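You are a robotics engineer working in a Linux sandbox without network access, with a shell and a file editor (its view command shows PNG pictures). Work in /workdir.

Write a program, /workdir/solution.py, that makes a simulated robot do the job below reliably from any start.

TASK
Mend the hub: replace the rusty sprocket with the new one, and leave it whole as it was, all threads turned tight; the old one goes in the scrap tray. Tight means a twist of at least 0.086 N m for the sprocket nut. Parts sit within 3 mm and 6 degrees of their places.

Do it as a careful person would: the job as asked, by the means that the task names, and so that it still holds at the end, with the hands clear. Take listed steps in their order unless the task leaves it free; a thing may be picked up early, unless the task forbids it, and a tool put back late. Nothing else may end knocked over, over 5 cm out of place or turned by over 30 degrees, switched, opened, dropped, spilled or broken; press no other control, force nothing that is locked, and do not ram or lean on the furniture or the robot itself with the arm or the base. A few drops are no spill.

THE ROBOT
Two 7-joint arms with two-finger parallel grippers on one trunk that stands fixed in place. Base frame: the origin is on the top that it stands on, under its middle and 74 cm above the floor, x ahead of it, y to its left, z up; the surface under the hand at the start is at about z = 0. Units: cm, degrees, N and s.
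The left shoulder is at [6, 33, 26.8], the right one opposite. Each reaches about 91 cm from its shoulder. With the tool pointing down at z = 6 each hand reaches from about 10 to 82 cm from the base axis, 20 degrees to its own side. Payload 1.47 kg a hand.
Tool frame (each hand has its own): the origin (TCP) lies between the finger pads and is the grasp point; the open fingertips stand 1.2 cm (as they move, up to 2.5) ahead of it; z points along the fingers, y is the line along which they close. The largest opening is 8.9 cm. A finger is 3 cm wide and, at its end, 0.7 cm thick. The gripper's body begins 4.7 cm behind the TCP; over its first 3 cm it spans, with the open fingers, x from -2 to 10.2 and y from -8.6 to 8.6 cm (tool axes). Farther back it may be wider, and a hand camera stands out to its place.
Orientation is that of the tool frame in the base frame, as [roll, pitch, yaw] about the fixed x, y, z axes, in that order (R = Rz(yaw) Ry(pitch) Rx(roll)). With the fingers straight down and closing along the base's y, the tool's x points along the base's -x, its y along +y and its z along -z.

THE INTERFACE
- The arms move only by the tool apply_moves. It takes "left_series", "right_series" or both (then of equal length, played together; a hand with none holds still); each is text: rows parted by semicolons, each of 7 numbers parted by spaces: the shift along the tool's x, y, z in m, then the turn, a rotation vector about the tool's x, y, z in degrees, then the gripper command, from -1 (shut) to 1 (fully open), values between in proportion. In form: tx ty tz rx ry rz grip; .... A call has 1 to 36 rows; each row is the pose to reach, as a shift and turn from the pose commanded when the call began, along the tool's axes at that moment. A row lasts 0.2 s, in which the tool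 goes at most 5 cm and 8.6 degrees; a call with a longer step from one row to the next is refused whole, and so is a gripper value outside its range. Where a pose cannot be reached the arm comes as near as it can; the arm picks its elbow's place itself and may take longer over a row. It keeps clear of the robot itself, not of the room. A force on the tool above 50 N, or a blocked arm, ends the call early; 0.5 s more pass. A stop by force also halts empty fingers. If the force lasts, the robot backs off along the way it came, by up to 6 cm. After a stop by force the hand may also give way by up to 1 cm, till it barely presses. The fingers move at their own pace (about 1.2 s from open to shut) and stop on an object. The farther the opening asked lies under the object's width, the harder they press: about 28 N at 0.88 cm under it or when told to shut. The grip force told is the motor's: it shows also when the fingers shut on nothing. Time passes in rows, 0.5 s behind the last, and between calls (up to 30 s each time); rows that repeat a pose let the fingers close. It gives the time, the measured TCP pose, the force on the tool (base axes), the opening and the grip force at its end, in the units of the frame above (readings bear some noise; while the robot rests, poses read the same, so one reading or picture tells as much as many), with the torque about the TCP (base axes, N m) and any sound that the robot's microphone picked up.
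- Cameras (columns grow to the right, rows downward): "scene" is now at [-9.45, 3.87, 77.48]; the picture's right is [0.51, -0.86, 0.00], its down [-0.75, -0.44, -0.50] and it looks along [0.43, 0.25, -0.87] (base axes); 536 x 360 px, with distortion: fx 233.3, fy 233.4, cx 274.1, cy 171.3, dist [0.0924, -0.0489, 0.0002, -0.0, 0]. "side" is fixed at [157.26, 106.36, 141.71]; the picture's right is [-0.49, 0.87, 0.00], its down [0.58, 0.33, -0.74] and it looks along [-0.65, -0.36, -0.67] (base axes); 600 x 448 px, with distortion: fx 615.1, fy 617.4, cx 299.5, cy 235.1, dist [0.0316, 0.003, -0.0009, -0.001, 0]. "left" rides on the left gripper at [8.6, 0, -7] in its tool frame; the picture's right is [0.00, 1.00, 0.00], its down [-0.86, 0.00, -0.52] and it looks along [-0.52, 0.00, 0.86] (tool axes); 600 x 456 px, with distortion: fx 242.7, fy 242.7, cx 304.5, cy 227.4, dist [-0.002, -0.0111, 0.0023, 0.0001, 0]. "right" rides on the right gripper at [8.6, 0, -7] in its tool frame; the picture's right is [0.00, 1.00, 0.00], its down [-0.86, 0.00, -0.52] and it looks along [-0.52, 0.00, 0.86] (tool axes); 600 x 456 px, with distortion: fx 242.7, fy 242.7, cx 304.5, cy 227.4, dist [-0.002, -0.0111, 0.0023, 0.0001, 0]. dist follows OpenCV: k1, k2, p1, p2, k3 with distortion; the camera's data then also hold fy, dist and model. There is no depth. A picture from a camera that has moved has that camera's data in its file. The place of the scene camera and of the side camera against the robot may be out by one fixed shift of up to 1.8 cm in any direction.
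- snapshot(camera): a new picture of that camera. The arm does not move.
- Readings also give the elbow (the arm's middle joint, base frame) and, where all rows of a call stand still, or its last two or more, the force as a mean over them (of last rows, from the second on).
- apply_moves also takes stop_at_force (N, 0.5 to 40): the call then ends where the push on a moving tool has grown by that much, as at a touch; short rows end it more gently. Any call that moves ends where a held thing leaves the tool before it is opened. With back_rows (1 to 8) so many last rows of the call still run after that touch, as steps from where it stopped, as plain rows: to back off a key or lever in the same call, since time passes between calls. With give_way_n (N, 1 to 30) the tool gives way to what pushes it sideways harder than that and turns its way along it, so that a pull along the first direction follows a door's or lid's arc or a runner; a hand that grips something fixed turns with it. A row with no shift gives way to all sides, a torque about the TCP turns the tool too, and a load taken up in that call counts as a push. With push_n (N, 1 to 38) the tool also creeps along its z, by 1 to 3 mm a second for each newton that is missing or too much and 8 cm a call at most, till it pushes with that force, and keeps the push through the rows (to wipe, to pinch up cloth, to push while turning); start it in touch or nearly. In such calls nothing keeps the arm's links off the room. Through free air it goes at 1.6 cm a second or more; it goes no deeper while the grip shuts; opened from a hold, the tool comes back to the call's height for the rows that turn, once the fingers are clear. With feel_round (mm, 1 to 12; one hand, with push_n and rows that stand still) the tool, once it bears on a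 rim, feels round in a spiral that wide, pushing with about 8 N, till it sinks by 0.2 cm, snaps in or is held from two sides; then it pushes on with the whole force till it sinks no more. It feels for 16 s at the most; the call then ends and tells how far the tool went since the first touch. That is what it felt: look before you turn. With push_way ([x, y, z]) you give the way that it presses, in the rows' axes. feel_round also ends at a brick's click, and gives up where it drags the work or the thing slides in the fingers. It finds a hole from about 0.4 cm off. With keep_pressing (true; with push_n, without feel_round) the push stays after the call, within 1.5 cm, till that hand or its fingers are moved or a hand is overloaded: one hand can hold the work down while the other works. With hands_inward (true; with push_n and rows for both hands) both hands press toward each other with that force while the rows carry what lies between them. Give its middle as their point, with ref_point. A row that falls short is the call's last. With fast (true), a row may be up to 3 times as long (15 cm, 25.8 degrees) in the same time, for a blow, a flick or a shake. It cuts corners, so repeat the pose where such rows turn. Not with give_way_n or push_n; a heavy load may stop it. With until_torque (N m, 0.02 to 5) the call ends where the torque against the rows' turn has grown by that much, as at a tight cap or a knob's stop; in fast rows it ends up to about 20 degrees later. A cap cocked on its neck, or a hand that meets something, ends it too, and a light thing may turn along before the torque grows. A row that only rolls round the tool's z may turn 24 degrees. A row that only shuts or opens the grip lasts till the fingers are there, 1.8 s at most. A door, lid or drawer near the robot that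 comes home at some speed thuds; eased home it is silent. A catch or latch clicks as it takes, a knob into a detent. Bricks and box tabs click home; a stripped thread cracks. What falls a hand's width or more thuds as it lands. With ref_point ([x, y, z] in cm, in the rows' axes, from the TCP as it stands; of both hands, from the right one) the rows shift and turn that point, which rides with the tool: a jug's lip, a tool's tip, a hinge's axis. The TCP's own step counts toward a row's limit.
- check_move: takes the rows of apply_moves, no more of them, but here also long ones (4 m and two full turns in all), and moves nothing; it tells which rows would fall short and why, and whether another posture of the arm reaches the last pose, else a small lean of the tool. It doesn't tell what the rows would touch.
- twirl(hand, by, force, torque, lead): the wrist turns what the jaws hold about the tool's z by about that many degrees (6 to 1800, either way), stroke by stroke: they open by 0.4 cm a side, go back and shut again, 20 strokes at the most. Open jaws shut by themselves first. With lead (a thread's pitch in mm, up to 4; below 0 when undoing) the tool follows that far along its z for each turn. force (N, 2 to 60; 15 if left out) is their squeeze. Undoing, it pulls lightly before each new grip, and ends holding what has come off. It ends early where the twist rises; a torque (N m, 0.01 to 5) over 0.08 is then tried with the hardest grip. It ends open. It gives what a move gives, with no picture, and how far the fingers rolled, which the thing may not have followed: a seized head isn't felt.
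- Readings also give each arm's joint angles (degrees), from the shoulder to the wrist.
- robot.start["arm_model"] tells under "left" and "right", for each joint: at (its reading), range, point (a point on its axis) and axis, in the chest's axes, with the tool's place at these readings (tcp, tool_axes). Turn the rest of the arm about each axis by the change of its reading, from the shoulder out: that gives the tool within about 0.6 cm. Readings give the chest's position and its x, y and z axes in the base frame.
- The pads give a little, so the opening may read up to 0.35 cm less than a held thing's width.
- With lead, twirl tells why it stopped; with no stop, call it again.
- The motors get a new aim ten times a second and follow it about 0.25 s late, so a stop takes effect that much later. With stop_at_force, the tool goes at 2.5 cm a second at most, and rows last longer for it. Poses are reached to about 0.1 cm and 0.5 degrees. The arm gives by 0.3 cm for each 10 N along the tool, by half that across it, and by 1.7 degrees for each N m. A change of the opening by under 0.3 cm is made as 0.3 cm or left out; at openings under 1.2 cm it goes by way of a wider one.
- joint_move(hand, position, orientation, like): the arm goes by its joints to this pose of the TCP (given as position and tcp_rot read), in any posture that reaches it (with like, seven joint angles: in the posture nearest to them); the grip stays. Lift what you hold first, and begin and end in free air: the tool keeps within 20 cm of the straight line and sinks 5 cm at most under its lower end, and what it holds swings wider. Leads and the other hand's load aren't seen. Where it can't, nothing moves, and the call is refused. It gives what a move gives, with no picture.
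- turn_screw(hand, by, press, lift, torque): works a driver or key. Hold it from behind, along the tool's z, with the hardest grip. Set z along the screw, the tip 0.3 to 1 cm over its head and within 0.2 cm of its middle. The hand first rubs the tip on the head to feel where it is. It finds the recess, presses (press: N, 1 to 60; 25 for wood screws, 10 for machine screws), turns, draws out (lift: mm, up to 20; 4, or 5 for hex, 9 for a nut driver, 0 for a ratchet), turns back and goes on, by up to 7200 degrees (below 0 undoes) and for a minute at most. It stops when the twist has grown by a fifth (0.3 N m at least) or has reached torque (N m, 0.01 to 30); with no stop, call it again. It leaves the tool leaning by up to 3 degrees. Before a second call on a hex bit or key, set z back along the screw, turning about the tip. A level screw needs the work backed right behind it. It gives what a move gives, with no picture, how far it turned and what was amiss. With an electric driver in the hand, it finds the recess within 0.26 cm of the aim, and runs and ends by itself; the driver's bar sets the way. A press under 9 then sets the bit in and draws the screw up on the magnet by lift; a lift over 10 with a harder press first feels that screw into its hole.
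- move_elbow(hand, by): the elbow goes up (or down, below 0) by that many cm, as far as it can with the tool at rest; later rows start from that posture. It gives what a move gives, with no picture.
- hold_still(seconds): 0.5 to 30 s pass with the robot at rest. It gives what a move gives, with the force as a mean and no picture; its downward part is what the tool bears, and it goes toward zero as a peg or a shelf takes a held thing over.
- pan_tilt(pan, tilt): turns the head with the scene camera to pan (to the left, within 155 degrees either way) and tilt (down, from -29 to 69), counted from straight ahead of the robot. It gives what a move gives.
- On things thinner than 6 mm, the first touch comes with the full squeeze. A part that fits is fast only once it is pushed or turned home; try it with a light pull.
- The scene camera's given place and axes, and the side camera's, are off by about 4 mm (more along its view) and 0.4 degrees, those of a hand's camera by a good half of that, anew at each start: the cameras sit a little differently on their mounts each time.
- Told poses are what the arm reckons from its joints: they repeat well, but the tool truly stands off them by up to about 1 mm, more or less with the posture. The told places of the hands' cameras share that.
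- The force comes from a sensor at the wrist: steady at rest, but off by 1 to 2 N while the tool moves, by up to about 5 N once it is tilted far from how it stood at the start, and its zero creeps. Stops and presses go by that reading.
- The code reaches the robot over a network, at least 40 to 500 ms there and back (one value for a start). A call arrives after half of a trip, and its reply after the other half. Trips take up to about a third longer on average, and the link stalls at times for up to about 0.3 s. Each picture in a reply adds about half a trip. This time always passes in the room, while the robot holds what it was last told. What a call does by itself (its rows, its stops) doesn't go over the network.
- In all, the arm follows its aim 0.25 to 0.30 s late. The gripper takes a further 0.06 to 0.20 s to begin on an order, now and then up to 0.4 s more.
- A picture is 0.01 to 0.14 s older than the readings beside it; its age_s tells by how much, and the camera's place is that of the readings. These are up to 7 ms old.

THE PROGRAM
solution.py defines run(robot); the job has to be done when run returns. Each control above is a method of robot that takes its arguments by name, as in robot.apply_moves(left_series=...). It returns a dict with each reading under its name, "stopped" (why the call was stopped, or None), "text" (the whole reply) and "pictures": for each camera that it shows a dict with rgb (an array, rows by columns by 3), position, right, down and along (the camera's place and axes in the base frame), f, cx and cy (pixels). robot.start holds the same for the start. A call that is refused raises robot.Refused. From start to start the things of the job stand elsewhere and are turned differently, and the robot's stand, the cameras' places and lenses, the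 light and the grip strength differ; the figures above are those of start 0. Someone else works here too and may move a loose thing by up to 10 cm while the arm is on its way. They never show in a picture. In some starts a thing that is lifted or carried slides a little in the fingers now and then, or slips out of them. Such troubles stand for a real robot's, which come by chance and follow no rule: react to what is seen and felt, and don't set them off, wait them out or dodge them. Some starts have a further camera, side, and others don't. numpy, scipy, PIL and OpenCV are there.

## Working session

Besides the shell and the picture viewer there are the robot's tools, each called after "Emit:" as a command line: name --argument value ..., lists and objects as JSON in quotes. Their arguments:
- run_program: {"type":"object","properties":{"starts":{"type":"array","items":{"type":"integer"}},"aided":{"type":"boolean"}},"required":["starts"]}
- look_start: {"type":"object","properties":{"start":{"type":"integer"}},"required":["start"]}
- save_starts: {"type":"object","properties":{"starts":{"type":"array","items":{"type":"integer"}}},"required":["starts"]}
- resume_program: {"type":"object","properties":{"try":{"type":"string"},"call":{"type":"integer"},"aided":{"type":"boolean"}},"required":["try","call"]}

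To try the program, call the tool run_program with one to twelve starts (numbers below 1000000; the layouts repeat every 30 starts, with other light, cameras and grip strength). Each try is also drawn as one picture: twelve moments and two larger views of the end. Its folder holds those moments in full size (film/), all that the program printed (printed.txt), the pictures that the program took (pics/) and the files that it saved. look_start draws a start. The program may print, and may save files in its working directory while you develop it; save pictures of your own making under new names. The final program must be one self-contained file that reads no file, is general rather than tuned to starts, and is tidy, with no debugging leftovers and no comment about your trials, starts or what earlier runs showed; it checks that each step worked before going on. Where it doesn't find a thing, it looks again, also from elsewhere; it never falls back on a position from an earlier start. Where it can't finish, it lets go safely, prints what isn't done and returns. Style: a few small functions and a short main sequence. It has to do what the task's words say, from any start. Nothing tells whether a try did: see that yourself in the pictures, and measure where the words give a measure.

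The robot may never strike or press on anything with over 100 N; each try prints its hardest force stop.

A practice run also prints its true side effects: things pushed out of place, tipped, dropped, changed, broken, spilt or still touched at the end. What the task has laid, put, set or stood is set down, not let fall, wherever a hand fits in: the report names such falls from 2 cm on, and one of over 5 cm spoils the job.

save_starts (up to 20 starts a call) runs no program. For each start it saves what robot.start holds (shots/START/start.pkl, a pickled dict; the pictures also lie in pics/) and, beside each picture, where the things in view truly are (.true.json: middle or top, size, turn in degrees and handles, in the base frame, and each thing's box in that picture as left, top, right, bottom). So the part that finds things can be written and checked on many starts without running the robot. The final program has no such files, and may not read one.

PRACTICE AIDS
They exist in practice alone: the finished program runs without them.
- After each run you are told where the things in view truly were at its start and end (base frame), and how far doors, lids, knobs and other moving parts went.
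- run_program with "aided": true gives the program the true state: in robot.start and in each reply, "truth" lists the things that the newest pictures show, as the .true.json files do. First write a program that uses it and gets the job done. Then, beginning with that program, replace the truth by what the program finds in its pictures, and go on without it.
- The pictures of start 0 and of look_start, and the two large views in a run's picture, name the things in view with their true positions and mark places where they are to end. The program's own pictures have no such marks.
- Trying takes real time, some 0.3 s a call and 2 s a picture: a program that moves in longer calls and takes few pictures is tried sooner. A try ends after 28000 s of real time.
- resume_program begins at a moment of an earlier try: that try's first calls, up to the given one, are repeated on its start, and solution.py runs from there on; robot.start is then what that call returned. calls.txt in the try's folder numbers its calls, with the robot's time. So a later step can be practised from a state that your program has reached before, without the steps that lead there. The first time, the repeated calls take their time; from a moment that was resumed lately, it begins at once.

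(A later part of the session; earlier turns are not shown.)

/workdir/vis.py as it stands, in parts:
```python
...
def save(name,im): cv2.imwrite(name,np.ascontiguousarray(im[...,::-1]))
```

Emit:
run_program --starts '[143,148,149,150,151,153,154,155,156,157,158,159]' --aided false

```text
start 143: the program ran to its end; ended at 1403 s after 592 calls; force stops 0; side effects: none; picture: runs/044_start143/film.png
truly, at the start (base frame, cm): new sprocket middle [21.3, 11.2, 2.0], turned -112.0 degrees; sprocket nut middle [30.8, 28.3, 10.0], turned -135.0 degrees; sprocket nut middle [35.3, 32.8, 10.0], turned -135.0 degrees; sprocket nut middle [30.8, 37.3, 10.0], turned -135.0 degrees; sprocket nut middle [26.3, 32.8, 10.0], turned -135.0 degrees; rusty sprocket middle [30.8, 32.8, 9.2], turned -135.0 degrees; scrap top [55.3, 43.5, 0.4], turned -168.0 degrees; leaflet middle [62.7, 11.7, 13.3], turned -130.0 degrees; sprocket rest middle [21.3, 11.2, 0.8], turned -112.0 degrees; scrap tray middle [55.3, 43.5, 1.8], turned -168.0 degrees
truly, at the end (base frame, cm): new sprocket middle [30.9, 32.8, 9.2], turned -135.0 degrees; sprocket nut middle [30.8, 28.3, 10.0], turned 69.0 degrees; sprocket nut middle [35.3, 32.8, 10.0], turned -158.0 degrees; sprocket nut middle [30.8, 37.3, 10.0], turned -146.0 degrees; sprocket nut middle [26.3, 32.8, 10.0], turned -159.0 degrees; rusty sprocket middle [55.3, 43.6, 0.8], turned -60.0 degrees; scrap top [55.3, 43.5, 0.4], turned -168.0 degrees; scrap tray middle [55.3, 43.5, 1.8], turned -168.0 degrees; sprocket rest middle [21.3, 11.2, 0.8], turned -112.0 degrees; leaflet middle [62.7, 11.7, 13.3], turned -130.0 degrees
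A nut is tight at 0.20 N m.
A nut is tight at 0.22 N m.
A nut is tight at 0.21 N m.
A nut is tight at 0.22 N m.
The hub is mended.

start 148: the program ran to its end; ended at 1303 s after 601 calls; force stops 0; side effects: none; picture: runs/044_start148/film.png
truly, at the start (base frame, cm): new sprocket middle [16.4, 6.8, 2.0], turned -124.0 degrees; sprocket nut middle [30.8, 28.3, 10.0], turned -135.0 degrees; sprocket nut middle [35.3, 32.8, 10.0], turned -135.0 degrees; sprocket nut middle [30.8, 37.3, 10.0], turned -135.0 degrees; sprocket nut middle [26.3, 32.8, 10.0], turned -135.0 degrees; rusty sprocket middle [30.8, 32.8, 9.2], turned -135.0 degrees; scrap top [51.3, 55.3, 0.4], turned -153.0 degrees; scrap tray middle [51.3, 55.3, 1.8], turned -153.0 degrees; leaflet middle [64.7, 10.0, 13.3], turned -132.0 degrees; sprocket rest middle [16.4, 6.8, 0.8], turned -124.0 degrees
truly, at the end (base frame, cm): new sprocket middle [30.8, 32.8, 9.2], turned -135.0 degrees; sprocket nut middle [30.8, 28.3, 10.0], turned -168.0 degrees; sprocket nut middle [35.3, 32.8, 10.0], turned -159.0 degrees; sprocket nut middle [30.8, 37.3, 10.0], turned -148.0 degrees; sprocket nut middle [26.3, 32.8, 10.0], turned -158.0 degrees; rusty sprocket middle [51.5, 55.6, 0.8], turned -90.0 degrees; scrap top [51.3, 55.3, 0.4], turned -153.0 degrees; scrap tray middle [51.3, 55.3, 1.8], turned -153.0 degrees
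A nut is tight at 0.20 N m.
A nut is tight at 0.27 N m.
A nut is tight at 0.21 N m.
A nut is tight at 0.22 N m.
The hub is mended.

start 149: the program ran to its end; ended at 1278 s after 586 calls; force stops 0; side effects: none; picture: runs/044_start149/film.png
truly, at the start (base frame, cm): new sprocket middle [17.2, 8.8, 2.0], turned -166.0 degrees; sprocket nut middle [30.8, 28.3, 10.0], turned -135.0 degrees; sprocket nut middle [35.3, 32.8, 10.0], turned -135.0 degrees; sprocket nut middle [30.8, 37.3, 10.0], turned -135.0 degrees; sprocket nut middle [26.3, 32.8, 10.0], turned -135.0 degrees; rusty sprocket middle [30.8, 32.8, 9.2], turned -135.0 degrees; scrap top [53.8, 48.0, 0.4], turned -143.0 degrees; scrap tray middle [53.8, 48.0, 1.8], turned -143.0 degrees; leaflet middle [50.1, -1.5, 13.3], turned -154.0 degrees; sprocket rest middle [17.2, 8.8, 0.8], turned -166.0 degrees
truly, at the end (base frame, cm): new sprocket middle [30.9, 32.8, 9.2], turned -135.0 degrees; sprocket nut middle [30.8, 28.3, 10.0], turned -167.0 degrees; sprocket nut middle [35.3, 32.8, 10.0], turned -159.0 degrees; sprocket nut middle [30.8, 37.3, 10.0], turned -148.0 degrees; sprocket nut middle [26.3, 32.8, 10.0], turned 83.0 degrees; rusty sprocket middle [54.1, 48.4, 0.8], turned -90.0 degrees; scrap top [53.8, 48.0, 0.4], turned -143.0 degrees; scrap tray middle [53.8, 48.0, 1.8], turned -143.0 degrees
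A nut is tight at 0.21 N m.
A nut is tight at 0.17 N m.
A nut is tight at 0.23 N m.
A nut is tight at 0.20 N m.
The hub is mended.

start 150: the program ran to its end; ended at 1327 s after 594 calls; force stops 0; side effects: none; picture: runs/044_start150/film.png
truly, at the start (base frame, cm): new sprocket middle [17.6, 13.2, 2.0], turned -136.0 degrees; sprocket nut middle [30.8, 28.3, 10.0], turned -135.0 degrees; sprocket nut middle [35.3, 32.8, 10.0], turned -135.0 degrees; sprocket nut middle [30.8, 37.3, 10.0], turned -135.0 degrees; sprocket nut middle [26.3, 32.8, 10.0], turned -135.0 degrees; rusty sprocket middle [30.8, 32.8, 9.2], turned -135.0 degrees; scrap top [47.9, 53.2, 0.4], turned -134.0 degrees; sprocket rest middle [17.6, 13.2, 0.8], turned -136.0 degrees; scrap tray middle [47.9, 53.2, 1.8], turned -134.0 degrees; leaflet middle [60.7, 9.4, 13.3], turned -129.0 degrees
truly, at the end (base frame, cm): new sprocket middle [30.9, 32.8, 9.2], turned -135.0 degrees; sprocket nut middle [30.8, 28.3, 10.0], turned 72.0 degrees; sprocket nut middle [35.3, 32.8, 10.0], turned -157.0 degrees; sprocket nut middle [30.8, 37.3, 10.0], turned 93.0 degrees; sprocket nut middle [26.3, 32.8, 10.0], turned 82.0 degrees; rusty sprocket middle [48.3, 53.0, 0.8], turned -90.0 degrees; scrap top [47.9, 53.2, 0.4], turned -134.0 degrees; scrap tray middle [47.9, 53.2, 1.8], turned -134.0 degrees; leaflet middle [60.7, 9.4, 13.3], turned -129.0 degrees; sprocket rest middle [17.6, 13.2, 0.8], turned -136.0 degrees
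A nut is tight at 0.21 N m.
A nut is tight at 0.23 N m.
A nut is tight at 0.22 N m.
A nut is tight at 0.23 N m.
The hub is mended.

start 151: the program ran to its end; ended at 1428 s after 629 calls; force stops 0; side effects: none; picture: runs/044_start151/film.png
truly, at the start (base frame, cm): new sprocket middle [22.3, 11.5, 2.0], turned -153.0 degrees; sprocket nut middle [30.8, 28.3, 10.0], turned -135.0 degrees; sprocket nut middle [35.3, 32.8, 10.0], turned -135.0 degrees; sprocket nut middle [30.8, 37.3, 10.0], turned -135.0 degrees; sprocket nut middle [26.3, 32.8, 10.0], turned -135.0 degrees; rusty sprocket middle [30.8, 32.8, 9.2], turned -135.0 degrees; scrap top [44.4, 56.0, 0.4], turned -168.0 degrees; sprocket rest middle [22.3, 11.5, 0.8], turned -153.0 degrees; scrap tray middle [44.4, 56.0, 1.8], turned -168.0 degrees
truly, at the end (base frame, cm): new sprocket middle [30.9, 32.8, 9.2], turned -135.0 degrees; sprocket nut middle [30.8, 28.3, 10.0], turned -157.0 degrees; sprocket nut middle [35.3, 32.8, 10.0], turned 80.0 degrees; sprocket nut middle [30.8, 37.3, 10.0], turned 91.0 degrees; sprocket nut middle [26.3, 32.8, 10.0], turned -158.0 degrees; rusty sprocket middle [44.1, 56.3, 0.8], turned -30.0 degrees; scrap top [44.4, 56.0, 0.4], turned -168.0 degrees; sprocket rest middle [22.3, 11.5, 0.8], turned -153.0 degrees; scrap tray middle [44.4, 56.0, 1.8], turned -168.0 degrees; leaflet middle [66.5, 13.4, 13.3], turned -134.0 degrees
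Once more, as the held part has slipped out.
A nut is tight at 0.21 N m.
A nut is tight at 0.22 N m.
A nut is tight at 0.22 N m.
A nut is tight at 0.22 N m.
The hub is mended.

start 153: the program ran to its end; ended at 1241 s after 599 calls; force stops 0; side effects: none; picture: runs/044_start153/film.png
truly, at the start (base frame, cm): new sprocket middle [18.8, 14.5, 2.0], turned -146.0 degrees; sprocket nut middle [30.8, 28.3, 10.0], turned -135.0 degrees; sprocket nut middle [35.3, 32.8, 10.0], turned -135.0 degrees; sprocket nut middle [30.8, 37.3, 10.0], turned -135.0 degrees; sprocket nut middle [26.3, 32.8, 10.0], turned -135.0 degrees; rusty sprocket middle [30.8, 32.8, 9.2], turned -135.0 degrees; scrap top [52.5, 47.9, 0.4], turned -142.0 degrees; leaflet middle [57.0, 16.6, 13.3], turned -131.0 degrees; scrap tray middle [52.5, 47.9, 1.8], turned -142.0 degrees; sprocket rest middle [18.8, 14.5, 0.8], turned -146.0 degrees
truly, at the end (base frame, cm): new sprocket middle [30.9, 32.8, 9.2], turned -135.0 degrees; sprocket nut middle [30.8, 28.3, 10.0], turned 72.0 degrees; sprocket nut middle [35.3, 32.8, 10.0], turned -157.0 degrees; sprocket nut middle [30.8, 37.3, 10.0], turned -147.0 degrees; sprocket nut middle [26.3, 32.8, 10.0], turned 83.0 degrees; rusty sprocket middle [52.2, 48.0, 0.8], turned -60.0 degrees; scrap top [52.5, 47.9, 0.4], turned -142.0 degrees; leaflet middle [57.0, 16.6, 13.3], turned -131.0 degrees; scrap tray middle [52.5, 47.9, 1.8], turned -142.0 degrees; sprocket rest middle [18.8, 14.5, 0.8], turned -146.0 degrees
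A nut is tight at 0.19 N m.
A nut is tight at 0.18 N m.
A nut is tight at 0.17 N m.
A nut is tight at 0.17 N m.
The hub is mended.

start 154: the program ran to its end; ended at 1366 s after 582 calls; force stops 0; side effects: none; picture: runs/044_start154/film.png
truly, at the start (base frame, cm): new sprocket middle [45.2, -52.0, 2.0], turned -80.0 degrees; sprocket nut middle [35.3, -32.8, 10.0], turned -45.0 degrees; sprocket nut middle [30.8, -28.3, 10.0], turned -45.0 degrees; sprocket nut middle [26.3, -32.8, 10.0], turned -45.0 degrees; sprocket nut middle [30.8, -37.3, 10.0], turned -45.0 degrees; rusty sprocket middle [30.8, -32.8, 9.2], turned -45.0 degrees; scrap top [24.4, -10.7, 0.4], turned -70.0 degrees; sprocket rest middle [45.2, -52.0, 0.8], turned -80.0 degrees; scrap tray middle [24.4, -10.7, 1.8], turned -70.0 degrees; leaflet middle [58.5, -6.6, 13.3], turned -40.0 degrees
truly, at the end (base frame, cm): new sprocket middle [30.9, -32.8, 9.2], turned -45.0 degrees; sprocket nut middle [35.3, -32.8, 10.0], turned -37.0 degrees; sprocket nut middle [30.8, -28.3, 10.0], turned -26.0 degrees; sprocket nut middle [26.3, -32.8, 10.0], turned -38.0 degrees; sprocket nut middle [30.8, -37.3, 10.0], turned -167.0 degrees; rusty sprocket middle [24.4, -10.4, 0.8], turned -120.0 degrees; scrap top [24.4, -10.7, 0.4], turned -70.0 degrees; sprocket rest middle [45.2, -52.0, 0.8], turned -80.0 degrees; scrap tray middle [24.4, -10.7, 1.8], turned -70.0 degrees; leaflet middle [58.5, -6.6, 13.3], turned -40.0 degrees
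A nut is tight at 0.19 N m.
A nut is tight at 0.18 N m.
A nut is tight at 0.22 N m.
A nut is tight at 0.21 N m.
The hub is mended.

start 155: the program ran to its end; ended at 1233 s after 586 calls; force stops 0; side effects: none; picture: runs/044_start155/film.png
truly, at the start (base frame, cm): new sprocket middle [21.8, -9.8, 2.0], turned -65.0 degrees; sprocket nut middle [21.8, 11.8, 10.0], turned -90.0 degrees; sprocket nut middle [21.8, 18.2, 10.0], turned -90.0 degrees; sprocket nut middle [15.4, 18.2, 10.0], turned -90.0 degrees; sprocket nut middle [15.4, 11.8, 10.0], turned -90.0 degrees; rusty sprocket middle [18.6, 15.0, 9.2], turned -90.0 degrees; scrap top [31.7, 36.1, 0.4], turned -89.0 degrees; scrap tray middle [31.7, 36.1, 1.8], turned -89.0 degrees; leaflet middle [58.4, 4.9, 13.3], turned -103.0 degrees; sprocket rest middle [21.8, -9.8, 0.8], turned -65.0 degrees
truly, at the end (base frame, cm): new sprocket middle [18.6, 15.0, 9.2], turned -90.0 degrees; sprocket nut middle [21.8, 11.8, 10.0], turned -89.0 degrees; sprocket nut middle [21.8, 18.2, 10.0], turned -82.0 degrees; sprocket nut middle [15.4, 18.2, 10.0], turned 94.0 degrees; sprocket nut middle [15.4, 11.8, 10.0], turned -102.0 degrees; rusty sprocket middle [32.0, 36.0, 0.8], turned -30.0 degrees; scrap top [31.7, 36.1, 0.4], turned -89.0 degrees; sprocket rest middle [21.8, -9.8, 0.8], turned -65.0 degrees; scrap tray middle [31.7, 36.1, 1.8], turned -89.0 degrees
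A nut is tight at 0.25 N m.
A nut is tight at 0.20 N m.
A nut is tight at 0.19 N m.
A nut is tight at 0.18 N m.
The hub is mended.

start 156: the program ran to its end; ended at 1470 s after 659 calls; force stops 0; side effects: none; picture: runs/044_start156/film.png
truly, at the start (base frame, cm): new sprocket middle [27.2, 2.7, 2.0], turned 156.0 degrees; sprocket nut middle [35.4, -23.7, 10.0], turned 135.0 degrees; sprocket nut middle [39.9, -28.2, 10.0], turned 135.0 degrees; sprocket nut middle [44.4, -23.7, 10.0], turned 135.0 degrees; sprocket nut middle [39.9, -19.2, 10.0], turned 135.0 degrees; rusty sprocket middle [39.9, -23.7, 9.2], turned 135.0 degrees; scrap top [58.3, -37.6, 0.4], turned 134.0 degrees; leaflet middle [28.5, -53.9, 13.3], turned 129.0 degrees; scrap tray middle [58.3, -37.6, 1.8], turned 134.0 degrees; sprocket rest middle [27.2, 2.7, 0.8], turned 156.0 degrees
truly, at the end (base frame, cm): new sprocket middle [39.9, -23.8, 9.2], turned 135.0 degrees; sprocket nut middle [35.4, -23.7, 10.0], turned 40.0 degrees; sprocket nut middle [39.9, -28.2, 10.0], turned 151.0 degrees; sprocket nut middle [44.4, -23.7, 10.0], turned 157.0 degrees; sprocket nut middle [39.9, -19.2, 10.0], turned 105.0 degrees; rusty sprocket middle [58.8, -37.4, 0.8], turned 60.0 degrees; scrap top [58.3, -37.6, 0.4], turned 134.0 degrees; scrap tray middle [58.3, -37.6, 1.8], turned 134.0 degrees; leaflet middle [28.5, -53.9, 13.3], turned 129.0 degrees
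Once more, as the held part has slipped out.
Once more, as the held part has slipped out.
Once more, as a nut had to be set right.
A nut is tight at 0.21 N m.
A nut is tight at 0.21 N m.
A nut is tight at 0.25 N m.
A nut is tight at 0.22 N m.
The hub is mended.

start 157: the program ran to its end; ended at 1281 s after 593 calls; force stops 0; side effects: none; picture: runs/044_start157/film.png
truly, at the start (base frame, cm): new sprocket middle [44.4, -56.2, 2.0], turned -8.0 degrees; sprocket nut middle [35.3, -32.8, 10.0], turned -45.0 degrees; sprocket nut middle [30.8, -28.3, 10.0], turned -45.0 degrees; sprocket nut middle [26.3, -32.8, 10.0], turned -45.0 degrees; sprocket nut middle [30.8, -37.3, 10.0], turned -45.0 degrees; rusty sprocket middle [30.8, -32.8, 9.2], turned -45.0 degrees; scrap top [21.6, -5.8, 0.4], turned -44.0 degrees; sprocket rest middle [44.4, -56.2, 0.8], turned -8.0 degrees; leaflet middle [63.4, -10.0, 13.3], turned -34.0 degrees; scrap tray middle [21.6, -5.8, 1.8], turned -44.0 degrees
truly, at the end (base frame, cm): new sprocket middle [30.8, -32.8, 9.2], turned 45.0 degrees; sprocket nut middle [35.3, -32.8, 10.0], turned -37.0 degrees; sprocket nut middle [30.8, -28.3, 10.0], turned -26.0 degrees; sprocket nut middle [26.3, -32.8, 10.0], turned -38.0 degrees; sprocket nut middle [30.8, -37.3, 10.0], turned -48.0 degrees; rusty sprocket middle [21.7, -5.7, 0.8], turned 0.0 degrees; scrap top [21.6, -5.8, 0.4], turned -44.0 degrees; sprocket rest middle [44.4, -56.2, 0.8], turned -8.0 degrees; leaflet middle [63.4, -10.0, 13.3], turned -34.0 degrees
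A nut is tight at 0.17 N m.
A nut is tight at 0.24 N m.
A nut is tight at 0.24 N m.
A nut is tight at 0.24 N m.
The hub is mended.

start 158: the program ran to its end; ended at 1231 s after 588 calls; force stops 0; side effects: none; picture: runs/044_start158/film.png
truly, at the start (base frame, cm): new sprocket middle [22.9, 6.5, 2.0], turned -164.0 degrees; sprocket nut middle [30.8, 28.3, 10.0], turned -135.0 degrees; sprocket nut middle [35.3, 32.8, 10.0], turned -135.0 degrees; sprocket nut middle [30.8, 37.3, 10.0], turned -135.0 degrees; sprocket nut middle [26.3, 32.8, 10.0], turned -135.0 degrees; rusty sprocket middle [30.8, 32.8, 9.2], turned -135.0 degrees; scrap top [46.0, 59.7, 0.4], turned -134.0 degrees; scrap tray middle [46.0, 59.7, 1.8], turned -134.0 degrees; leaflet middle [63.2, 14.8, 13.3], turned -140.0 degrees; sprocket rest middle [22.9, 6.5, 0.8], turned -164.0 degrees
truly, at the end (base frame, cm): new sprocket middle [30.8, 32.8, 9.2], turned -135.0 degrees; sprocket nut middle [30.8, 28.3, 10.0], turned -167.0 degrees; sprocket nut middle [35.3, 32.8, 10.0], turned -158.0 degrees; sprocket nut middle [30.8, 37.3, 10.0], turned 93.0 degrees; sprocket nut middle [26.3, 32.8, 10.0], turned 82.0 degrees; rusty sprocket middle [46.2, 59.4, 0.8], turned -90.0 degrees; scrap top [46.0, 59.7, 0.4], turned -134.0 degrees; leaflet middle [63.2, 14.8, 13.3], turned -140.0 degrees; sprocket rest middle [22.9, 6.5, 0.8], turned -164.0 degrees; scrap tray middle [46.0, 59.7, 1.8], turned -134.0 degrees
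A nut is tight at 0.19 N m.
A nut is tight at 0.21 N m.
A nut is tight at 0.22 N m.
A nut is tight at 0.21 N m.
The hub is mended.

start 159: the program ran to its end; ended at 1429 s after 579 calls; force stops 0; side effects: none; picture: runs/044_start159/film.png
truly, at the start (base frame, cm): new sprocket middle [27.4, 10.5, 2.0], turned -118.0 degrees; sprocket nut middle [30.8, 28.3, 10.0], turned -135.0 degrees; sprocket nut middle [35.3, 32.8, 10.0], turned -135.0 degrees; sprocket nut middle [30.8, 37.3, 10.0], turned -135.0 degrees; sprocket nut middle [26.3, 32.8, 10.0], turned -135.0 degrees; rusty sprocket middle [30.8, 32.8, 9.2], turned -135.0 degrees; scrap top [47.1, 57.9, 0.4], turned -143.0 degrees; leaflet middle [54.3, 4.2, 13.3], turned -143.0 degrees; scrap tray middle [47.1, 57.9, 1.8], turned -143.0 degrees; sprocket rest middle [27.4, 10.5, 0.8], turned -118.0 degrees
truly, at the end (base frame, cm): new sprocket middle [30.9, 32.8, 9.2], turned -45.0 degrees; sprocket nut middle [30.8, 28.3, 10.0], turned -167.0 degrees; sprocket nut middle [35.3, 32.8, 10.0], turned 81.0 degrees; sprocket nut middle [30.8, 37.3, 10.0], turned 93.0 degrees; sprocket nut middle [26.3, 32.8, 10.0], turned 82.0 degrees; rusty sprocket middle [47.2, 58.0, 0.8], turned -120.0 degrees; scrap top [47.1, 57.9, 0.4], turned -143.0 degrees; sprocket rest middle [27.4, 10.5, 0.8], turned -118.0 degrees; leaflet middle [54.3, 4.2, 13.3], turned -143.0 degrees; scrap tray middle [47.1, 57.9, 1.8], turned -143.0 degrees
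A nut is tight at 0.21 N m.
A nut is tight at 0.20 N m.
A nut is tight at 0.23 N m.
A nut is tight at 0.23 N m.
The hub is mended.
```

```bash
cd /workdir && md5sum solution.py final_v1.py && for s in 151 156; do echo == $s; head -2 runs/044_start$s/calls.txt | cut -c1-160; grep -n -iE "left the tool|thud|crack" runs/044_start$s/calls.txt | cut -c1-260; done; ls runs/044_start156 runs/044_start156/film | head -30; python - <<'E'
from PIL import Image, ImageDraw
import glob
S=[143,148,149,150,151,153,154,155,156,157,158,159]
W=Image.new('RGB',(4*400,3*270))
for i,s in enumerate(S):
    f=sorted(glob.glob(f'runs/044_start{s}/film/*.png'))
    f=[x for x in f if 'end' not in x][-1]
    im=Image.open(f).convert('RGB'); w,h=im.size
    im=im.crop((int(w*.2),int(h*.08),int(w*.8),int(h*.68))).resize((400,270),Image.LANCZOS)
    ImageDraw.Draw(im).text((4,4),str(s),fill=(255,255,0)); W.paste(im,((i%4)*400,(i//4)*270))
W.save('o.png')
E
```

```text
fd69b4e870a29726cce3e13492ec1a90  solution.py
fd69b4e870a29726cce3e13492ec1a90  final_v1.py
== 151
1 2.2 s apply_moves
2 4.8 s apply_moves
== 156
1 1.8 s apply_moves
2 4.8 s apply_moves
runs/044_start156:
calls.txt
film
film.png
pics
printed.txt
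solution.py

runs/044_start156/film:
00_0s.png
01_55s.png
02_91s.png
03_151s.png
04_215s.png
05_350s.png
06_487s.png
07_706s.png
08_831s.png
09_1026s.png
10_1202s.png
11_1470s.png
```

View /workdir/o.png

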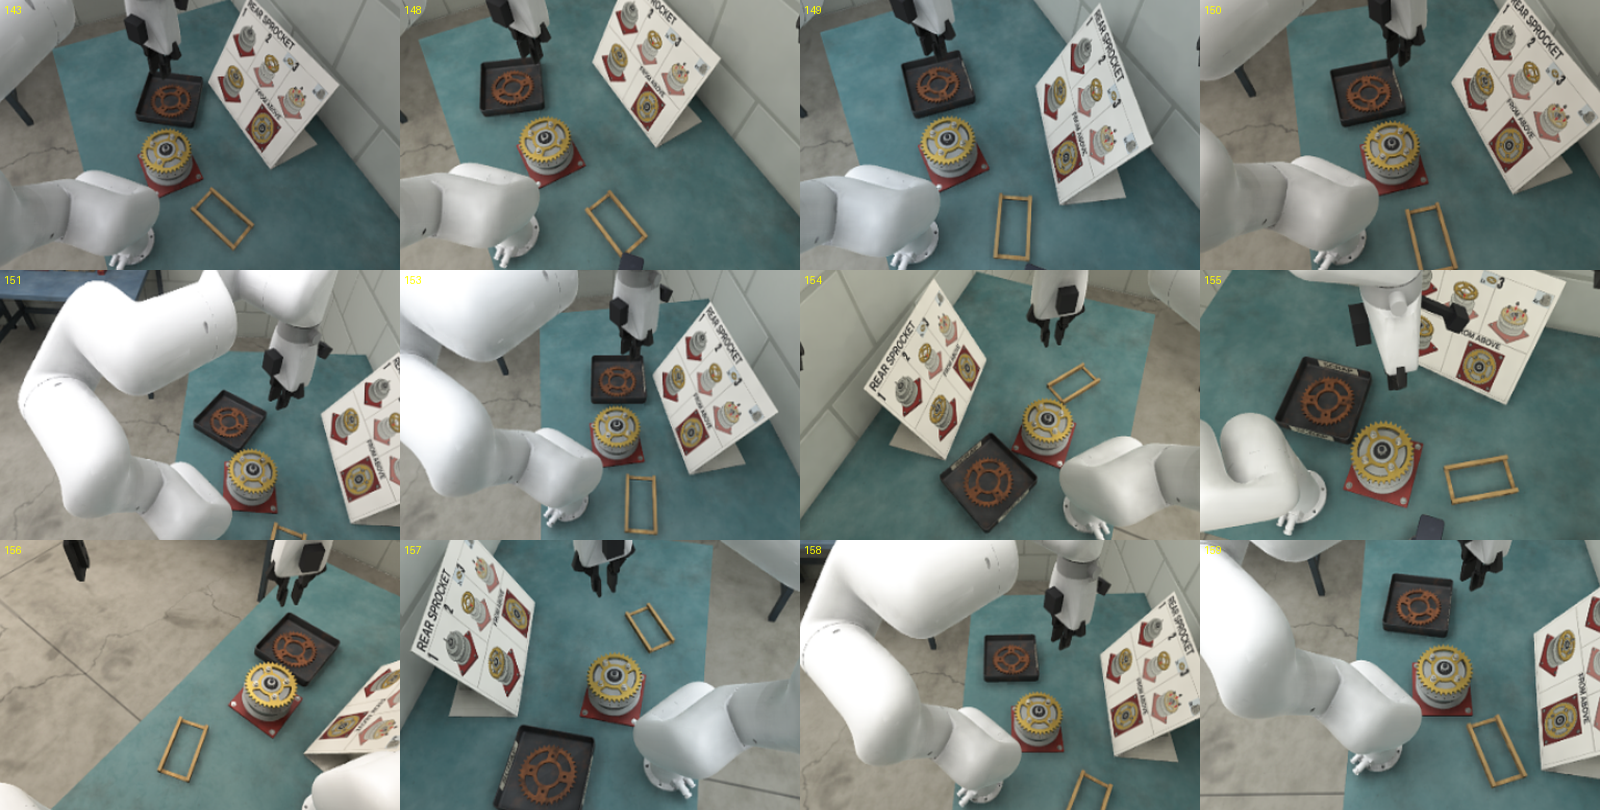

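Emit:
run_program --starts '[1004,2026,3019,4015,5006,6002,7011,8004,9012,20021,300013,765442]' --aided false

```text
start 1004: the program ran to its end; ended at 1278 s after 589 calls; force stops 0; side effects: none; picture: runs/045_start1004/film.png
truly, at the start (base frame, cm): new sprocket middle [19.8, 8.9, 2.0], turned -104.0 degrees; sprocket nut middle [30.8, 28.3, 10.0], turned -135.0 degrees; sprocket nut middle [35.3, 32.8, 10.0], turned -135.0 degrees; sprocket nut middle [30.8, 37.3, 10.0], turned -135.0 degrees; sprocket nut middle [26.3, 32.8, 10.0], turned -135.0 degrees; rusty sprocket middle [30.8, 32.8, 9.2], turned -135.0 degrees; scrap top [53.7, 54.3, 0.4], turned -165.0 degrees; leaflet middle [61.0, 8.7, 13.3], turned -142.0 degrees; sprocket rest middle [19.8, 8.9, 0.8], turned -104.0 degrees; scrap tray middle [53.7, 54.3, 1.8], turned -165.0 degrees
truly, at the end (base frame, cm): new sprocket middle [30.9, 32.8, 9.2], turned -45.0 degrees; sprocket nut middle [30.8, 28.3, 10.0], turned -171.0 degrees; sprocket nut middle [35.3, 32.8, 10.0], turned -159.0 degrees; sprocket nut middle [30.8, 37.3, 10.0], turned -148.0 degrees; sprocket nut middle [26.3, 32.8, 10.0], turned -158.0 degrees; rusty sprocket middle [54.1, 54.4, 0.8], turned -90.0 degrees; scrap top [53.7, 54.3, 0.4], turned -165.0 degrees; leaflet middle [61.0, 8.7, 13.3], turned -142.0 degrees; scrap tray middle [53.7, 54.3, 1.8], turned -165.0 degrees; sprocket rest middle [19.8, 8.9, 0.8], turned -104.0 degrees
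A nut is tight at 0.22 N m.
A nut is tight at 0.25 N m.
A nut is tight at 0.21 N m.
A nut is tight at 0.24 N m.
The hub is mended.

start 2026: the program ran to its end; ended at 1288 s after 614 calls; force stops 0; side effects: none; picture: runs/045_start2026/film.png
truly, at the start (base frame, cm): new sprocket middle [16.0, 9.6, 2.0], turned -115.0 degrees; sprocket nut middle [30.8, 28.3, 10.0], turned -135.0 degrees; sprocket nut middle [35.3, 32.8, 10.0], turned -135.0 degrees; sprocket nut middle [30.8, 37.3, 10.0], turned -135.0 degrees; sprocket nut middle [26.3, 32.8, 10.0], turned -135.0 degrees; rusty sprocket middle [30.8, 32.8, 9.2], turned -135.0 degrees; scrap top [47.3, 53.3, 0.4], turned -148.0 degrees; leaflet middle [57.5, 12.4, 13.3], turned -136.0 degrees; sprocket rest middle [16.0, 9.6, 0.8], turned -115.0 degrees; scrap tray middle [47.3, 53.3, 1.8], turned -148.0 degrees
truly, at the end (base frame, cm): new sprocket middle [30.9, 32.8, 9.2], turned -135.0 degrees; sprocket nut middle [30.8, 28.3, 10.0], turned -169.0 degrees; sprocket nut middle [35.3, 32.8, 10.0], turned 83.0 degrees; sprocket nut middle [30.8, 37.3, 10.0], turned 92.0 degrees; sprocket nut middle [26.3, 32.8, 10.0], turned -159.0 degrees; rusty sprocket middle [47.4, 53.2, 0.8], turned -30.0 degrees; scrap top [47.3, 53.3, 0.4], turned -148.0 degrees; leaflet middle [57.5, 12.4, 13.3], turned -136.0 degrees; scrap tray middle [47.3, 53.3, 1.8], turned -148.0 degrees
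A nut is tight at 0.19 N m.
A nut is tight at 0.25 N m.
A nut is tight at 0.23 N m.
A nut is tight at 0.22 N m.
The hub is mended.

start 3019: the program ran to its end; ended at 1413 s after 656 calls; force stops 0; side effects: none; picture: runs/045_start3019/film.png
truly, at the start (base frame, cm): new sprocket middle [16.0, 12.3, 2.0], turned -174.0 degrees; sprocket nut middle [30.8, 28.3, 10.0], turned -135.0 degrees; sprocket nut middle [35.3, 32.8, 10.0], turned -135.0 degrees; sprocket nut middle [30.8, 37.3, 10.0], turned -135.0 degrees; sprocket nut middle [26.3, 32.8, 10.0], turned -135.0 degrees; rusty sprocket middle [30.8, 32.8, 9.2], turned -135.0 degrees; scrap top [55.9, 51.0, 0.4], turned -136.0 degrees; scrap tray middle [55.9, 51.0, 1.8], turned -136.0 degrees; leaflet middle [56.4, 9.2, 13.3], turned -136.0 degrees; sprocket rest middle [16.0, 12.3, 0.8], turned -174.0 degrees
truly, at the end (base frame, cm): new sprocket middle [30.9, 32.8, 9.2], turned -135.0 degrees; sprocket nut middle [30.8, 28.3, 10.0], turned -166.0 degrees; sprocket nut middle [35.3, 32.8, 10.0], turned -157.0 degrees; sprocket nut middle [30.8, 37.3, 10.0], turned -147.0 degrees; sprocket nut middle [26.3, 32.8, 10.0], turned -158.0 degrees; rusty sprocket middle [56.1, 51.3, 0.8], turned -60.0 degrees; scrap top [55.9, 51.0, 0.4], turned -136.0 degrees; leaflet middle [56.4, 9.2, 13.3], turned -136.0 degrees; scrap tray middle [55.9, 51.0, 1.8], turned -136.0 degrees; sprocket rest middle [16.0, 12.3, 0.8], turned -174.0 degrees
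Once more, as the held part has slipped out.
Once more, as the held part has slipped out.
A nut is tight at 0.20 N m.
A nut is tight at 0.20 N m.
A nut is tight at 0.18 N m.
A nut is tight at 0.20 N m.
The hub is mended.

start 4015: the program ran to its end; ended at 1568 s after 636 calls; force stops 0; side effects: none; picture: runs/045_start4015/film.png
truly, at the start (base frame, cm): new sprocket middle [24.9, 9.7, 2.0], turned -143.0 degrees; sprocket nut middle [30.8, 28.3, 10.0], turned -135.0 degrees; sprocket nut middle [35.3, 32.8, 10.0], turned -135.0 degrees; sprocket nut middle [30.8, 37.3, 10.0], turned -135.0 degrees; sprocket nut middle [26.3, 32.8, 10.0], turned -135.0 degrees; rusty sprocket middle [30.8, 32.8, 9.2], turned -135.0 degrees; scrap top [41.5, 53.1, 0.4], turned -122.0 degrees; leaflet middle [58.6, 5.6, 13.3], turned -127.0 degrees; sprocket rest middle [24.9, 9.7, 0.8], turned -143.0 degrees; scrap tray middle [41.5, 53.1, 1.8], turned -122.0 degrees
truly, at the end (base frame, cm): new sprocket middle [30.9, 32.8, 9.2], turned -135.0 degrees; sprocket nut middle [35.3, 32.8, 10.0], turned -158.0 degrees; sprocket nut middle [30.8, 28.3, 10.0], turned -169.0 degrees; sprocket nut middle [30.8, 37.3, 10.0], turned 92.0 degrees; sprocket nut middle [26.3, 32.8, 10.0], turned -157.0 degrees; rusty sprocket middle [41.4, 53.2, 0.8], turned -30.0 degrees; scrap top [41.5, 53.1, 0.4], turned -122.0 degrees; scrap tray middle [41.5, 53.1, 1.8], turned -122.0 degrees; sprocket rest middle [24.9, 9.7, 0.8], turned -143.0 degrees; leaflet middle [58.6, 5.6, 13.3], turned -127.0 degrees
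A nut is tight at 0.21 N m.
A nut is tight at 0.22 N m.
A nut is tight at 0.20 N m.
A nut is tight at 0.22 N m.
The hub is mended.

start 5006: the program ran to its end; ended at 1378 s after 585 calls; force stops 0; side effects: none; picture: runs/045_start5006/film.png
truly, at the start (base frame, cm): new sprocket middle [21.5, 11.0, 2.0], turned -118.0 degrees; sprocket nut middle [30.8, 28.3, 10.0], turned -135.0 degrees; sprocket nut middle [35.3, 32.8, 10.0], turned -135.0 degrees; sprocket nut middle [30.8, 37.3, 10.0], turned -135.0 degrees; sprocket nut middle [26.3, 32.8, 10.0], turned -135.0 degrees; rusty sprocket middle [30.8, 32.8, 9.2], turned -135.0 degrees; scrap top [43.6, 52.2, 0.4], turned -133.0 degrees; scrap tray middle [43.6, 52.2, 1.8], turned -133.0 degrees; leaflet middle [54.9, 2.7, 13.3], turned -149.0 degrees; sprocket rest middle [21.5, 11.0, 0.8], turned -118.0 degrees
truly, at the end (base frame, cm): new sprocket middle [30.8, 32.8, 9.2], turned -135.0 degrees; sprocket nut middle [30.8, 28.3, 10.0], turned -168.0 degrees; sprocket nut middle [35.3, 32.8, 10.0], turned 81.0 degrees; sprocket nut middle [30.8, 37.3, 10.0], turned 93.0 degrees; sprocket nut middle [26.3, 32.8, 10.0], turned 82.0 degrees; rusty sprocket middle [43.2, 52.5, 0.8], turned -30.0 degrees; scrap top [43.6, 52.2, 0.4], turned -133.0 degrees; scrap tray middle [43.6, 52.2, 1.8], turned -133.0 degrees; sprocket rest middle [21.5, 11.0, 0.8], turned -118.0 degrees; leaflet middle [54.9, 2.7, 13.3], turned -149.0 degrees
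A nut is tight at 0.20 N m.
A nut is tight at 0.20 N m.
A nut is tight at 0.20 N m.
A nut is tight at 0.19 N m.
The hub is mended.

start 6002: the program ran to its end; ended at 1385 s after 587 calls; force stops 0; side effects: none; picture: runs/045_start6002/film.png
truly, at the start (base frame, cm): new sprocket middle [48.4, -38.9, 2.0], turned -85.0 degrees; sprocket nut middle [35.3, -32.8, 10.0], turned -45.0 degrees; sprocket nut middle [30.8, -28.3, 10.0], turned -45.0 degrees; sprocket nut middle [26.3, -32.8, 10.0], turned -45.0 degrees; sprocket nut middle [30.8, -37.3, 10.0], turned -45.0 degrees; rusty sprocket middle [30.8, -32.8, 9.2], turned -45.0 degrees; scrap top [21.1, -6.4, 0.4], turned -48.0 degrees; scrap tray middle [21.1, -6.4, 1.8], turned -48.0 degrees; leaflet middle [58.2, -10.2, 13.3], turned -48.0 degrees; sprocket rest middle [48.4, -38.9, 0.8], turned -85.0 degrees
truly, at the end (base frame, cm): new sprocket middle [30.9, -32.8, 9.2], turned -45.0 degrees; sprocket nut middle [35.3, -32.8, 10.0], turned -36.0 degrees; sprocket nut middle [30.8, -28.3, 10.0], turned -146.0 degrees; sprocket nut middle [26.3, -32.8, 10.0], turned -157.0 degrees; sprocket nut middle [30.8, -37.3, 10.0], turned -166.0 degrees; rusty sprocket middle [20.7, -6.5, 0.8], turned 30.0 degrees; scrap top [21.1, -6.4, 0.4], turned -48.0 degrees; sprocket rest middle [48.4, -38.9, 0.8], turned -85.0 degrees; leaflet middle [58.2, -10.2, 13.3], turned -48.0 degrees
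A nut is tight at 0.19 N m.
A nut is tight at 0.17 N m.
A nut is tight at 0.19 N m.
A nut is tight at 0.21 N m.
The hub is mended.

start 7011: the program ran to its end; ended at 1261 s after 575 calls; force stops 0; side effects: none; picture: runs/045_start7011/film.png
truly, at the start (base frame, cm): new sprocket middle [31.5, -4.0, 2.0], turned 110.0 degrees; sprocket nut middle [35.4, -23.7, 10.0], turned 135.0 degrees; sprocket nut middle [39.9, -28.2, 10.0], turned 135.0 degrees; sprocket nut middle [44.4, -23.7, 10.0], turned 135.0 degrees; sprocket nut middle [39.9, -19.2, 10.0], turned 135.0 degrees; rusty sprocket middle [39.9, -23.7, 9.2], turned 135.0 degrees; scrap top [59.3, -41.0, 0.4], turned 141.0 degrees; leaflet middle [19.1, -63.8, 13.3], turned 131.0 degrees; sprocket rest middle [31.5, -4.0, 0.8], turned 110.0 degrees; scrap tray middle [59.3, -41.0, 1.8], turned 141.0 degrees
truly, at the end (base frame, cm): new sprocket middle [39.9, -23.7, 9.2], turned 135.0 degrees; sprocket nut middle [35.4, -23.7, 10.0], turned 102.0 degrees; sprocket nut middle [39.9, -28.2, 10.0], turned 150.0 degrees; sprocket nut middle [44.4, -23.7, 10.0], turned 156.0 degrees; sprocket nut middle [39.9, -19.2, 10.0], turned 106.0 degrees; rusty sprocket middle [59.5, -41.0, 0.8], turned 90.0 degrees; scrap top [59.3, -41.0, 0.4], turned 141.0 degrees; scrap tray middle [59.3, -41.0, 1.8], turned 141.0 degrees; sprocket rest middle [31.5, -4.0, 0.8], turned 110.0 degrees
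A nut is tight at 0.16 N m.
A nut is tight at 0.21 N m.
A nut is tight at 0.18 N m.
A nut is tight at 0.22 N m.
The hub is mended.

start 8004: the program ran to its end; ended at 1535 s after 727 calls; force stops 0; side effects: none; picture: runs/045_start8004/film.png
truly, at the start (base frame, cm): new sprocket middle [31.7, -1.6, 2.0], turned 149.0 degrees; sprocket nut middle [35.4, -23.7, 10.0], turned 135.0 degrees; sprocket nut middle [39.9, -28.2, 10.0], turned 135.0 degrees; sprocket nut middle [44.4, -23.7, 10.0], turned 135.0 degrees; sprocket nut middle [39.9, -19.2, 10.0], turned 135.0 degrees; rusty sprocket middle [39.9, -23.7, 9.2], turned 135.0 degrees; scrap top [66.0, -40.9, 0.4], turned 141.0 degrees; leaflet middle [19.2, -61.8, 13.3], turned 137.0 degrees; sprocket rest middle [31.7, -1.6, 0.8], turned 149.0 degrees; scrap tray middle [66.0, -40.9, 1.8], turned 141.0 degrees
truly, at the end (base frame, cm): new sprocket middle [39.9, -23.8, 9.2], turned 135.0 degrees; sprocket nut middle [35.4, -23.7, 10.0], turned -79.0 degrees; sprocket nut middle [39.9, -28.2, 10.0], turned 33.0 degrees; sprocket nut middle [44.4, -23.7, 10.0], turned 37.0 degrees; sprocket nut middle [39.9, -19.2, 10.0], turned 107.0 degrees; rusty sprocket middle [66.3, -40.8, 0.8], turned 90.0 degrees; scrap top [66.0, -40.9, 0.4], turned 141.0 degrees; sprocket rest middle [31.7, -1.6, 0.8], turned 149.0 degrees; scrap tray middle [66.0, -40.9, 1.8], turned 141.0 degrees
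Once more, as the held part has slipped out.
Once more, as a nut had to be set right.
A nut is tight at 0.16 N m.
A nut is tight at 0.16 N m.
A nut is tight at 0.18 N m.
A nut is tight at 0.18 N m.
The hub is mended.

start 9012: the program ran to its end; ended at 1294 s after 585 calls; force stops 0; side effects: none; picture: runs/045_start9012/film.png
truly, at the start (base frame, cm): new sprocket middle [24.5, -3.2, 2.0], turned 136.0 degrees; sprocket nut middle [35.4, -23.7, 10.0], turned 135.0 degrees; sprocket nut middle [39.9, -28.2, 10.0], turned 135.0 degrees; sprocket nut middle [44.4, -23.7, 10.0], turned 135.0 degrees; sprocket nut middle [39.9, -19.2, 10.0], turned 135.0 degrees; rusty sprocket middle [39.9, -23.7, 9.2], turned 135.0 degrees; scrap top [63.3, -44.4, 0.4], turned 130.0 degrees; leaflet middle [29.4, -53.9, 13.3], turned 136.0 degrees; scrap tray middle [63.3, -44.4, 1.8], turned 130.0 degrees; sprocket rest middle [24.5, -3.2, 0.8], turned 136.0 degrees
truly, at the end (base frame, cm): new sprocket middle [39.9, -23.7, 9.2], turned 135.0 degrees; sprocket nut middle [35.4, -23.7, 10.0], turned -21.0 degrees; sprocket nut middle [39.9, -28.2, 10.0], turned 151.0 degrees; sprocket nut middle [44.4, -23.7, 10.0], turned 36.0 degrees; sprocket nut middle [39.9, -19.2, 10.0], turned -15.0 degrees; rusty sprocket middle [63.7, -44.5, 0.8], turned 60.0 degrees; scrap top [63.3, -44.4, 0.4], turned 130.0 degrees; leaflet middle [29.4, -53.9, 13.3], turned 136.0 degrees; scrap tray middle [63.3, -44.4, 1.8], turned 130.0 degrees; sprocket rest middle [24.5, -3.2, 0.8], turned 136.0 degrees
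A nut is tight at 0.22 N m.
A nut is tight at 0.23 N m.
A nut is tight at 0.20 N m.
A nut is tight at 0.17 N m.
The hub is mended.

start 20021: the program ran to its end; ended at 1352 s after 568 calls; force stops 0; side effects: none; picture: runs/045_start20021/film.png
truly, at the start (base frame, cm): new sprocket middle [12.2, 15.3, 2.0], turned -134.0 degrees; sprocket nut middle [30.8, 28.3, 10.0], turned -135.0 degrees; sprocket nut middle [35.3, 32.8, 10.0], turned -135.0 degrees; sprocket nut middle [30.8, 37.3, 10.0], turned -135.0 degrees; sprocket nut middle [26.3, 32.8, 10.0], turned -135.0 degrees; rusty sprocket middle [30.8, 32.8, 9.2], turned -135.0 degrees; scrap top [44.5, 57.3, 0.4], turned -134.0 degrees; leaflet middle [56.8, 8.7, 13.3], turned -150.0 degrees; scrap tray middle [44.5, 57.3, 1.8], turned -134.0 degrees
truly, at the end (base frame, cm): new sprocket middle [30.9, 32.8, 9.2], turned 45.0 degrees; sprocket nut middle [30.8, 28.3, 10.0], turned -167.0 degrees; sprocket nut middle [35.3, 32.8, 10.0], turned -158.0 degrees; sprocket nut middle [30.8, 37.3, 10.0], turned -147.0 degrees; sprocket nut middle [26.3, 32.8, 10.0], turned -158.0 degrees; rusty sprocket middle [44.2, 57.4, 0.8], turned -30.0 degrees; scrap top [44.5, 57.3, 0.4], turned -134.0 degrees; leaflet middle [56.8, 8.7, 13.3], turned -150.0 degrees; scrap tray middle [44.5, 57.3, 1.8], turned -134.0 degrees; sprocket rest middle [12.2, 15.3, 0.8], turned -134.0 degrees
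A nut is tight at 0.19 N m.
A nut is tight at 0.19 N m.
A nut is tight at 0.25 N m.
A nut is tight at 0.24 N m.
The hub is mended.

start 300013: the program ran to its end; ended at 1404 s after 638 calls; force stops 0; side effects: none; picture: runs/045_start300013/film.png
truly, at the start (base frame, cm): new sprocket middle [17.9, 16.7, 2.0], turned -117.0 degrees; sprocket nut middle [30.8, 28.3, 10.0], turned -135.0 degrees; sprocket nut middle [35.3, 32.8, 10.0], turned -135.0 degrees; sprocket nut middle [30.8, 37.3, 10.0], turned -135.0 degrees; sprocket nut middle [26.3, 32.8, 10.0], turned -135.0 degrees; rusty sprocket middle [30.8, 32.8, 9.2], turned -135.0 degrees; scrap top [57.5, 49.0, 0.4], turned -159.0 degrees; leaflet middle [61.9, 6.9, 13.3], turned -147.0 degrees; scrap tray middle [57.5, 49.0, 1.8], turned -159.0 degrees; sprocket rest middle [17.9, 16.7, 0.8], turned -117.0 degrees
truly, at the end (base frame, cm): new sprocket middle [30.8, 32.8, 9.2], turned -135.0 degrees; sprocket nut middle [30.8, 28.3, 10.0], turned 74.0 degrees; sprocket nut middle [35.3, 32.8, 10.0], turned 83.0 degrees; sprocket nut middle [30.8, 37.3, 10.0], turned 93.0 degrees; sprocket nut middle [26.3, 32.8, 10.0], turned -38.0 degrees; rusty sprocket middle [58.2, 49.1, 0.8], turned -90.0 degrees; scrap top [57.5, 49.0, 0.4], turned -159.0 degrees; sprocket rest middle [17.9, 16.7, 0.8], turned -117.0 degrees; scrap tray middle [57.5, 49.0, 1.8], turned -159.0 degrees
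A nut is tight at 0.21 N m.
A nut is tight at 0.22 N m.
A nut is tight at 0.17 N m.
A nut is tight at 0.21 N m.
The hub is mended.

start 765442: the program ran to its end; ended at 1197 s after 568 calls; force stops 0; side effects: none; picture: runs/045_start765442/film.png
truly, at the start (base frame, cm): new sprocket middle [59.4, 46.7, 2.0], turned 46.0 degrees; sprocket nut middle [39.9, 28.3, 10.0], turned 45.0 degrees; sprocket nut middle [35.4, 23.8, 10.0], turned 45.0 degrees; sprocket nut middle [39.9, 19.3, 10.0], turned 45.0 degrees; sprocket nut middle [44.4, 23.8, 10.0], turned 45.0 degrees; rusty sprocket middle [39.9, 23.8, 9.2], turned 45.0 degrees; scrap top [28.6, -1.3, 0.4], turned 73.0 degrees; leaflet middle [23.0, 56.9, 13.3], turned 53.0 degrees; scrap tray middle [28.6, -1.3, 1.8], turned 73.0 degrees
truly, at the end (base frame, cm): new sprocket middle [39.9, 23.8, 9.2], turned -45.0 degrees; sprocket nut middle [39.9, 28.3, 10.0], turned 14.0 degrees; sprocket nut middle [35.4, 23.8, 10.0], turned 64.0 degrees; sprocket nut middle [39.9, 19.3, 10.0], turned 60.0 degrees; sprocket nut middle [44.4, 23.8, 10.0], turned 8.0 degrees; rusty sprocket middle [28.5, -1.4, 0.8], turned -31.0 degrees; scrap top [28.6, -1.3, 0.4], turned 73.0 degrees; sprocket rest middle [59.4, 46.7, 0.8], turned 46.0 degrees
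A nut is tight at 0.20 N m.
A nut is tight at 0.21 N m.
A nut is tight at 0.24 N m.
A nut is tight at 0.24 N m.
The hub is mended.
```

```bash
cd /workdir && md5sum solution.py runs/044_start143/solution.py runs/045_start765442/solution.py && cat runs/04[45]_start*/printed.txt | sed -E 's/at [0-9.]+ N m/at X N m/' | sort | uniq -c; grep -l "slipped" runs/04[45]_start*/printed.txt; cat runs/04[45]_start*/printed.txt | grep -oE "[0-9]\.[0-9]+" | sort -n | sed -n '1p;$p'; python - <<'E'
from PIL import Image, ImageDraw
import glob
S=[1004,2026,3019,4015,5006,6002,7011,8004,9012,20021,300013,765442]
W=Image.new('RGB',(4*400,3*270))
for i,s in enumerate(S):
    f=sorted(glob.glob(f'runs/045_start{s}/film/*.png'))[-1]
    im=Image.open(f).convert('RGB'); w,h=im.size
    im=im.crop((int(w*.2),int(h*.08),int(w*.8),int(h*.68))).resize((400,270),Image.LANCZOS)
    ImageDraw.Draw(im).text((4,4),str(s),fill=(255,255,0)); W.paste(im,((i%4)*400,(i//4)*270))
W.save('o.png')
E
```

```text
fd69b4e870a29726cce3e13492ec1a90  solution.py
fd69b4e870a29726cce3e13492ec1a90  runs/044_start143/solution.py
fd69b4e870a29726cce3e13492ec1a90  runs/045_start765442/solution.py
     96 A nut is tight at X N m.
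      2 Once more, as a nut had to be set right.
      6 Once more, as the held part has slipped out.
     24 The hub is mended.
runs/044_start151/printed.txt
runs/044_start156/printed.txt
runs/045_start3019/printed.txt
runs/045_start8004/printed.txt
0.16
0.27
```

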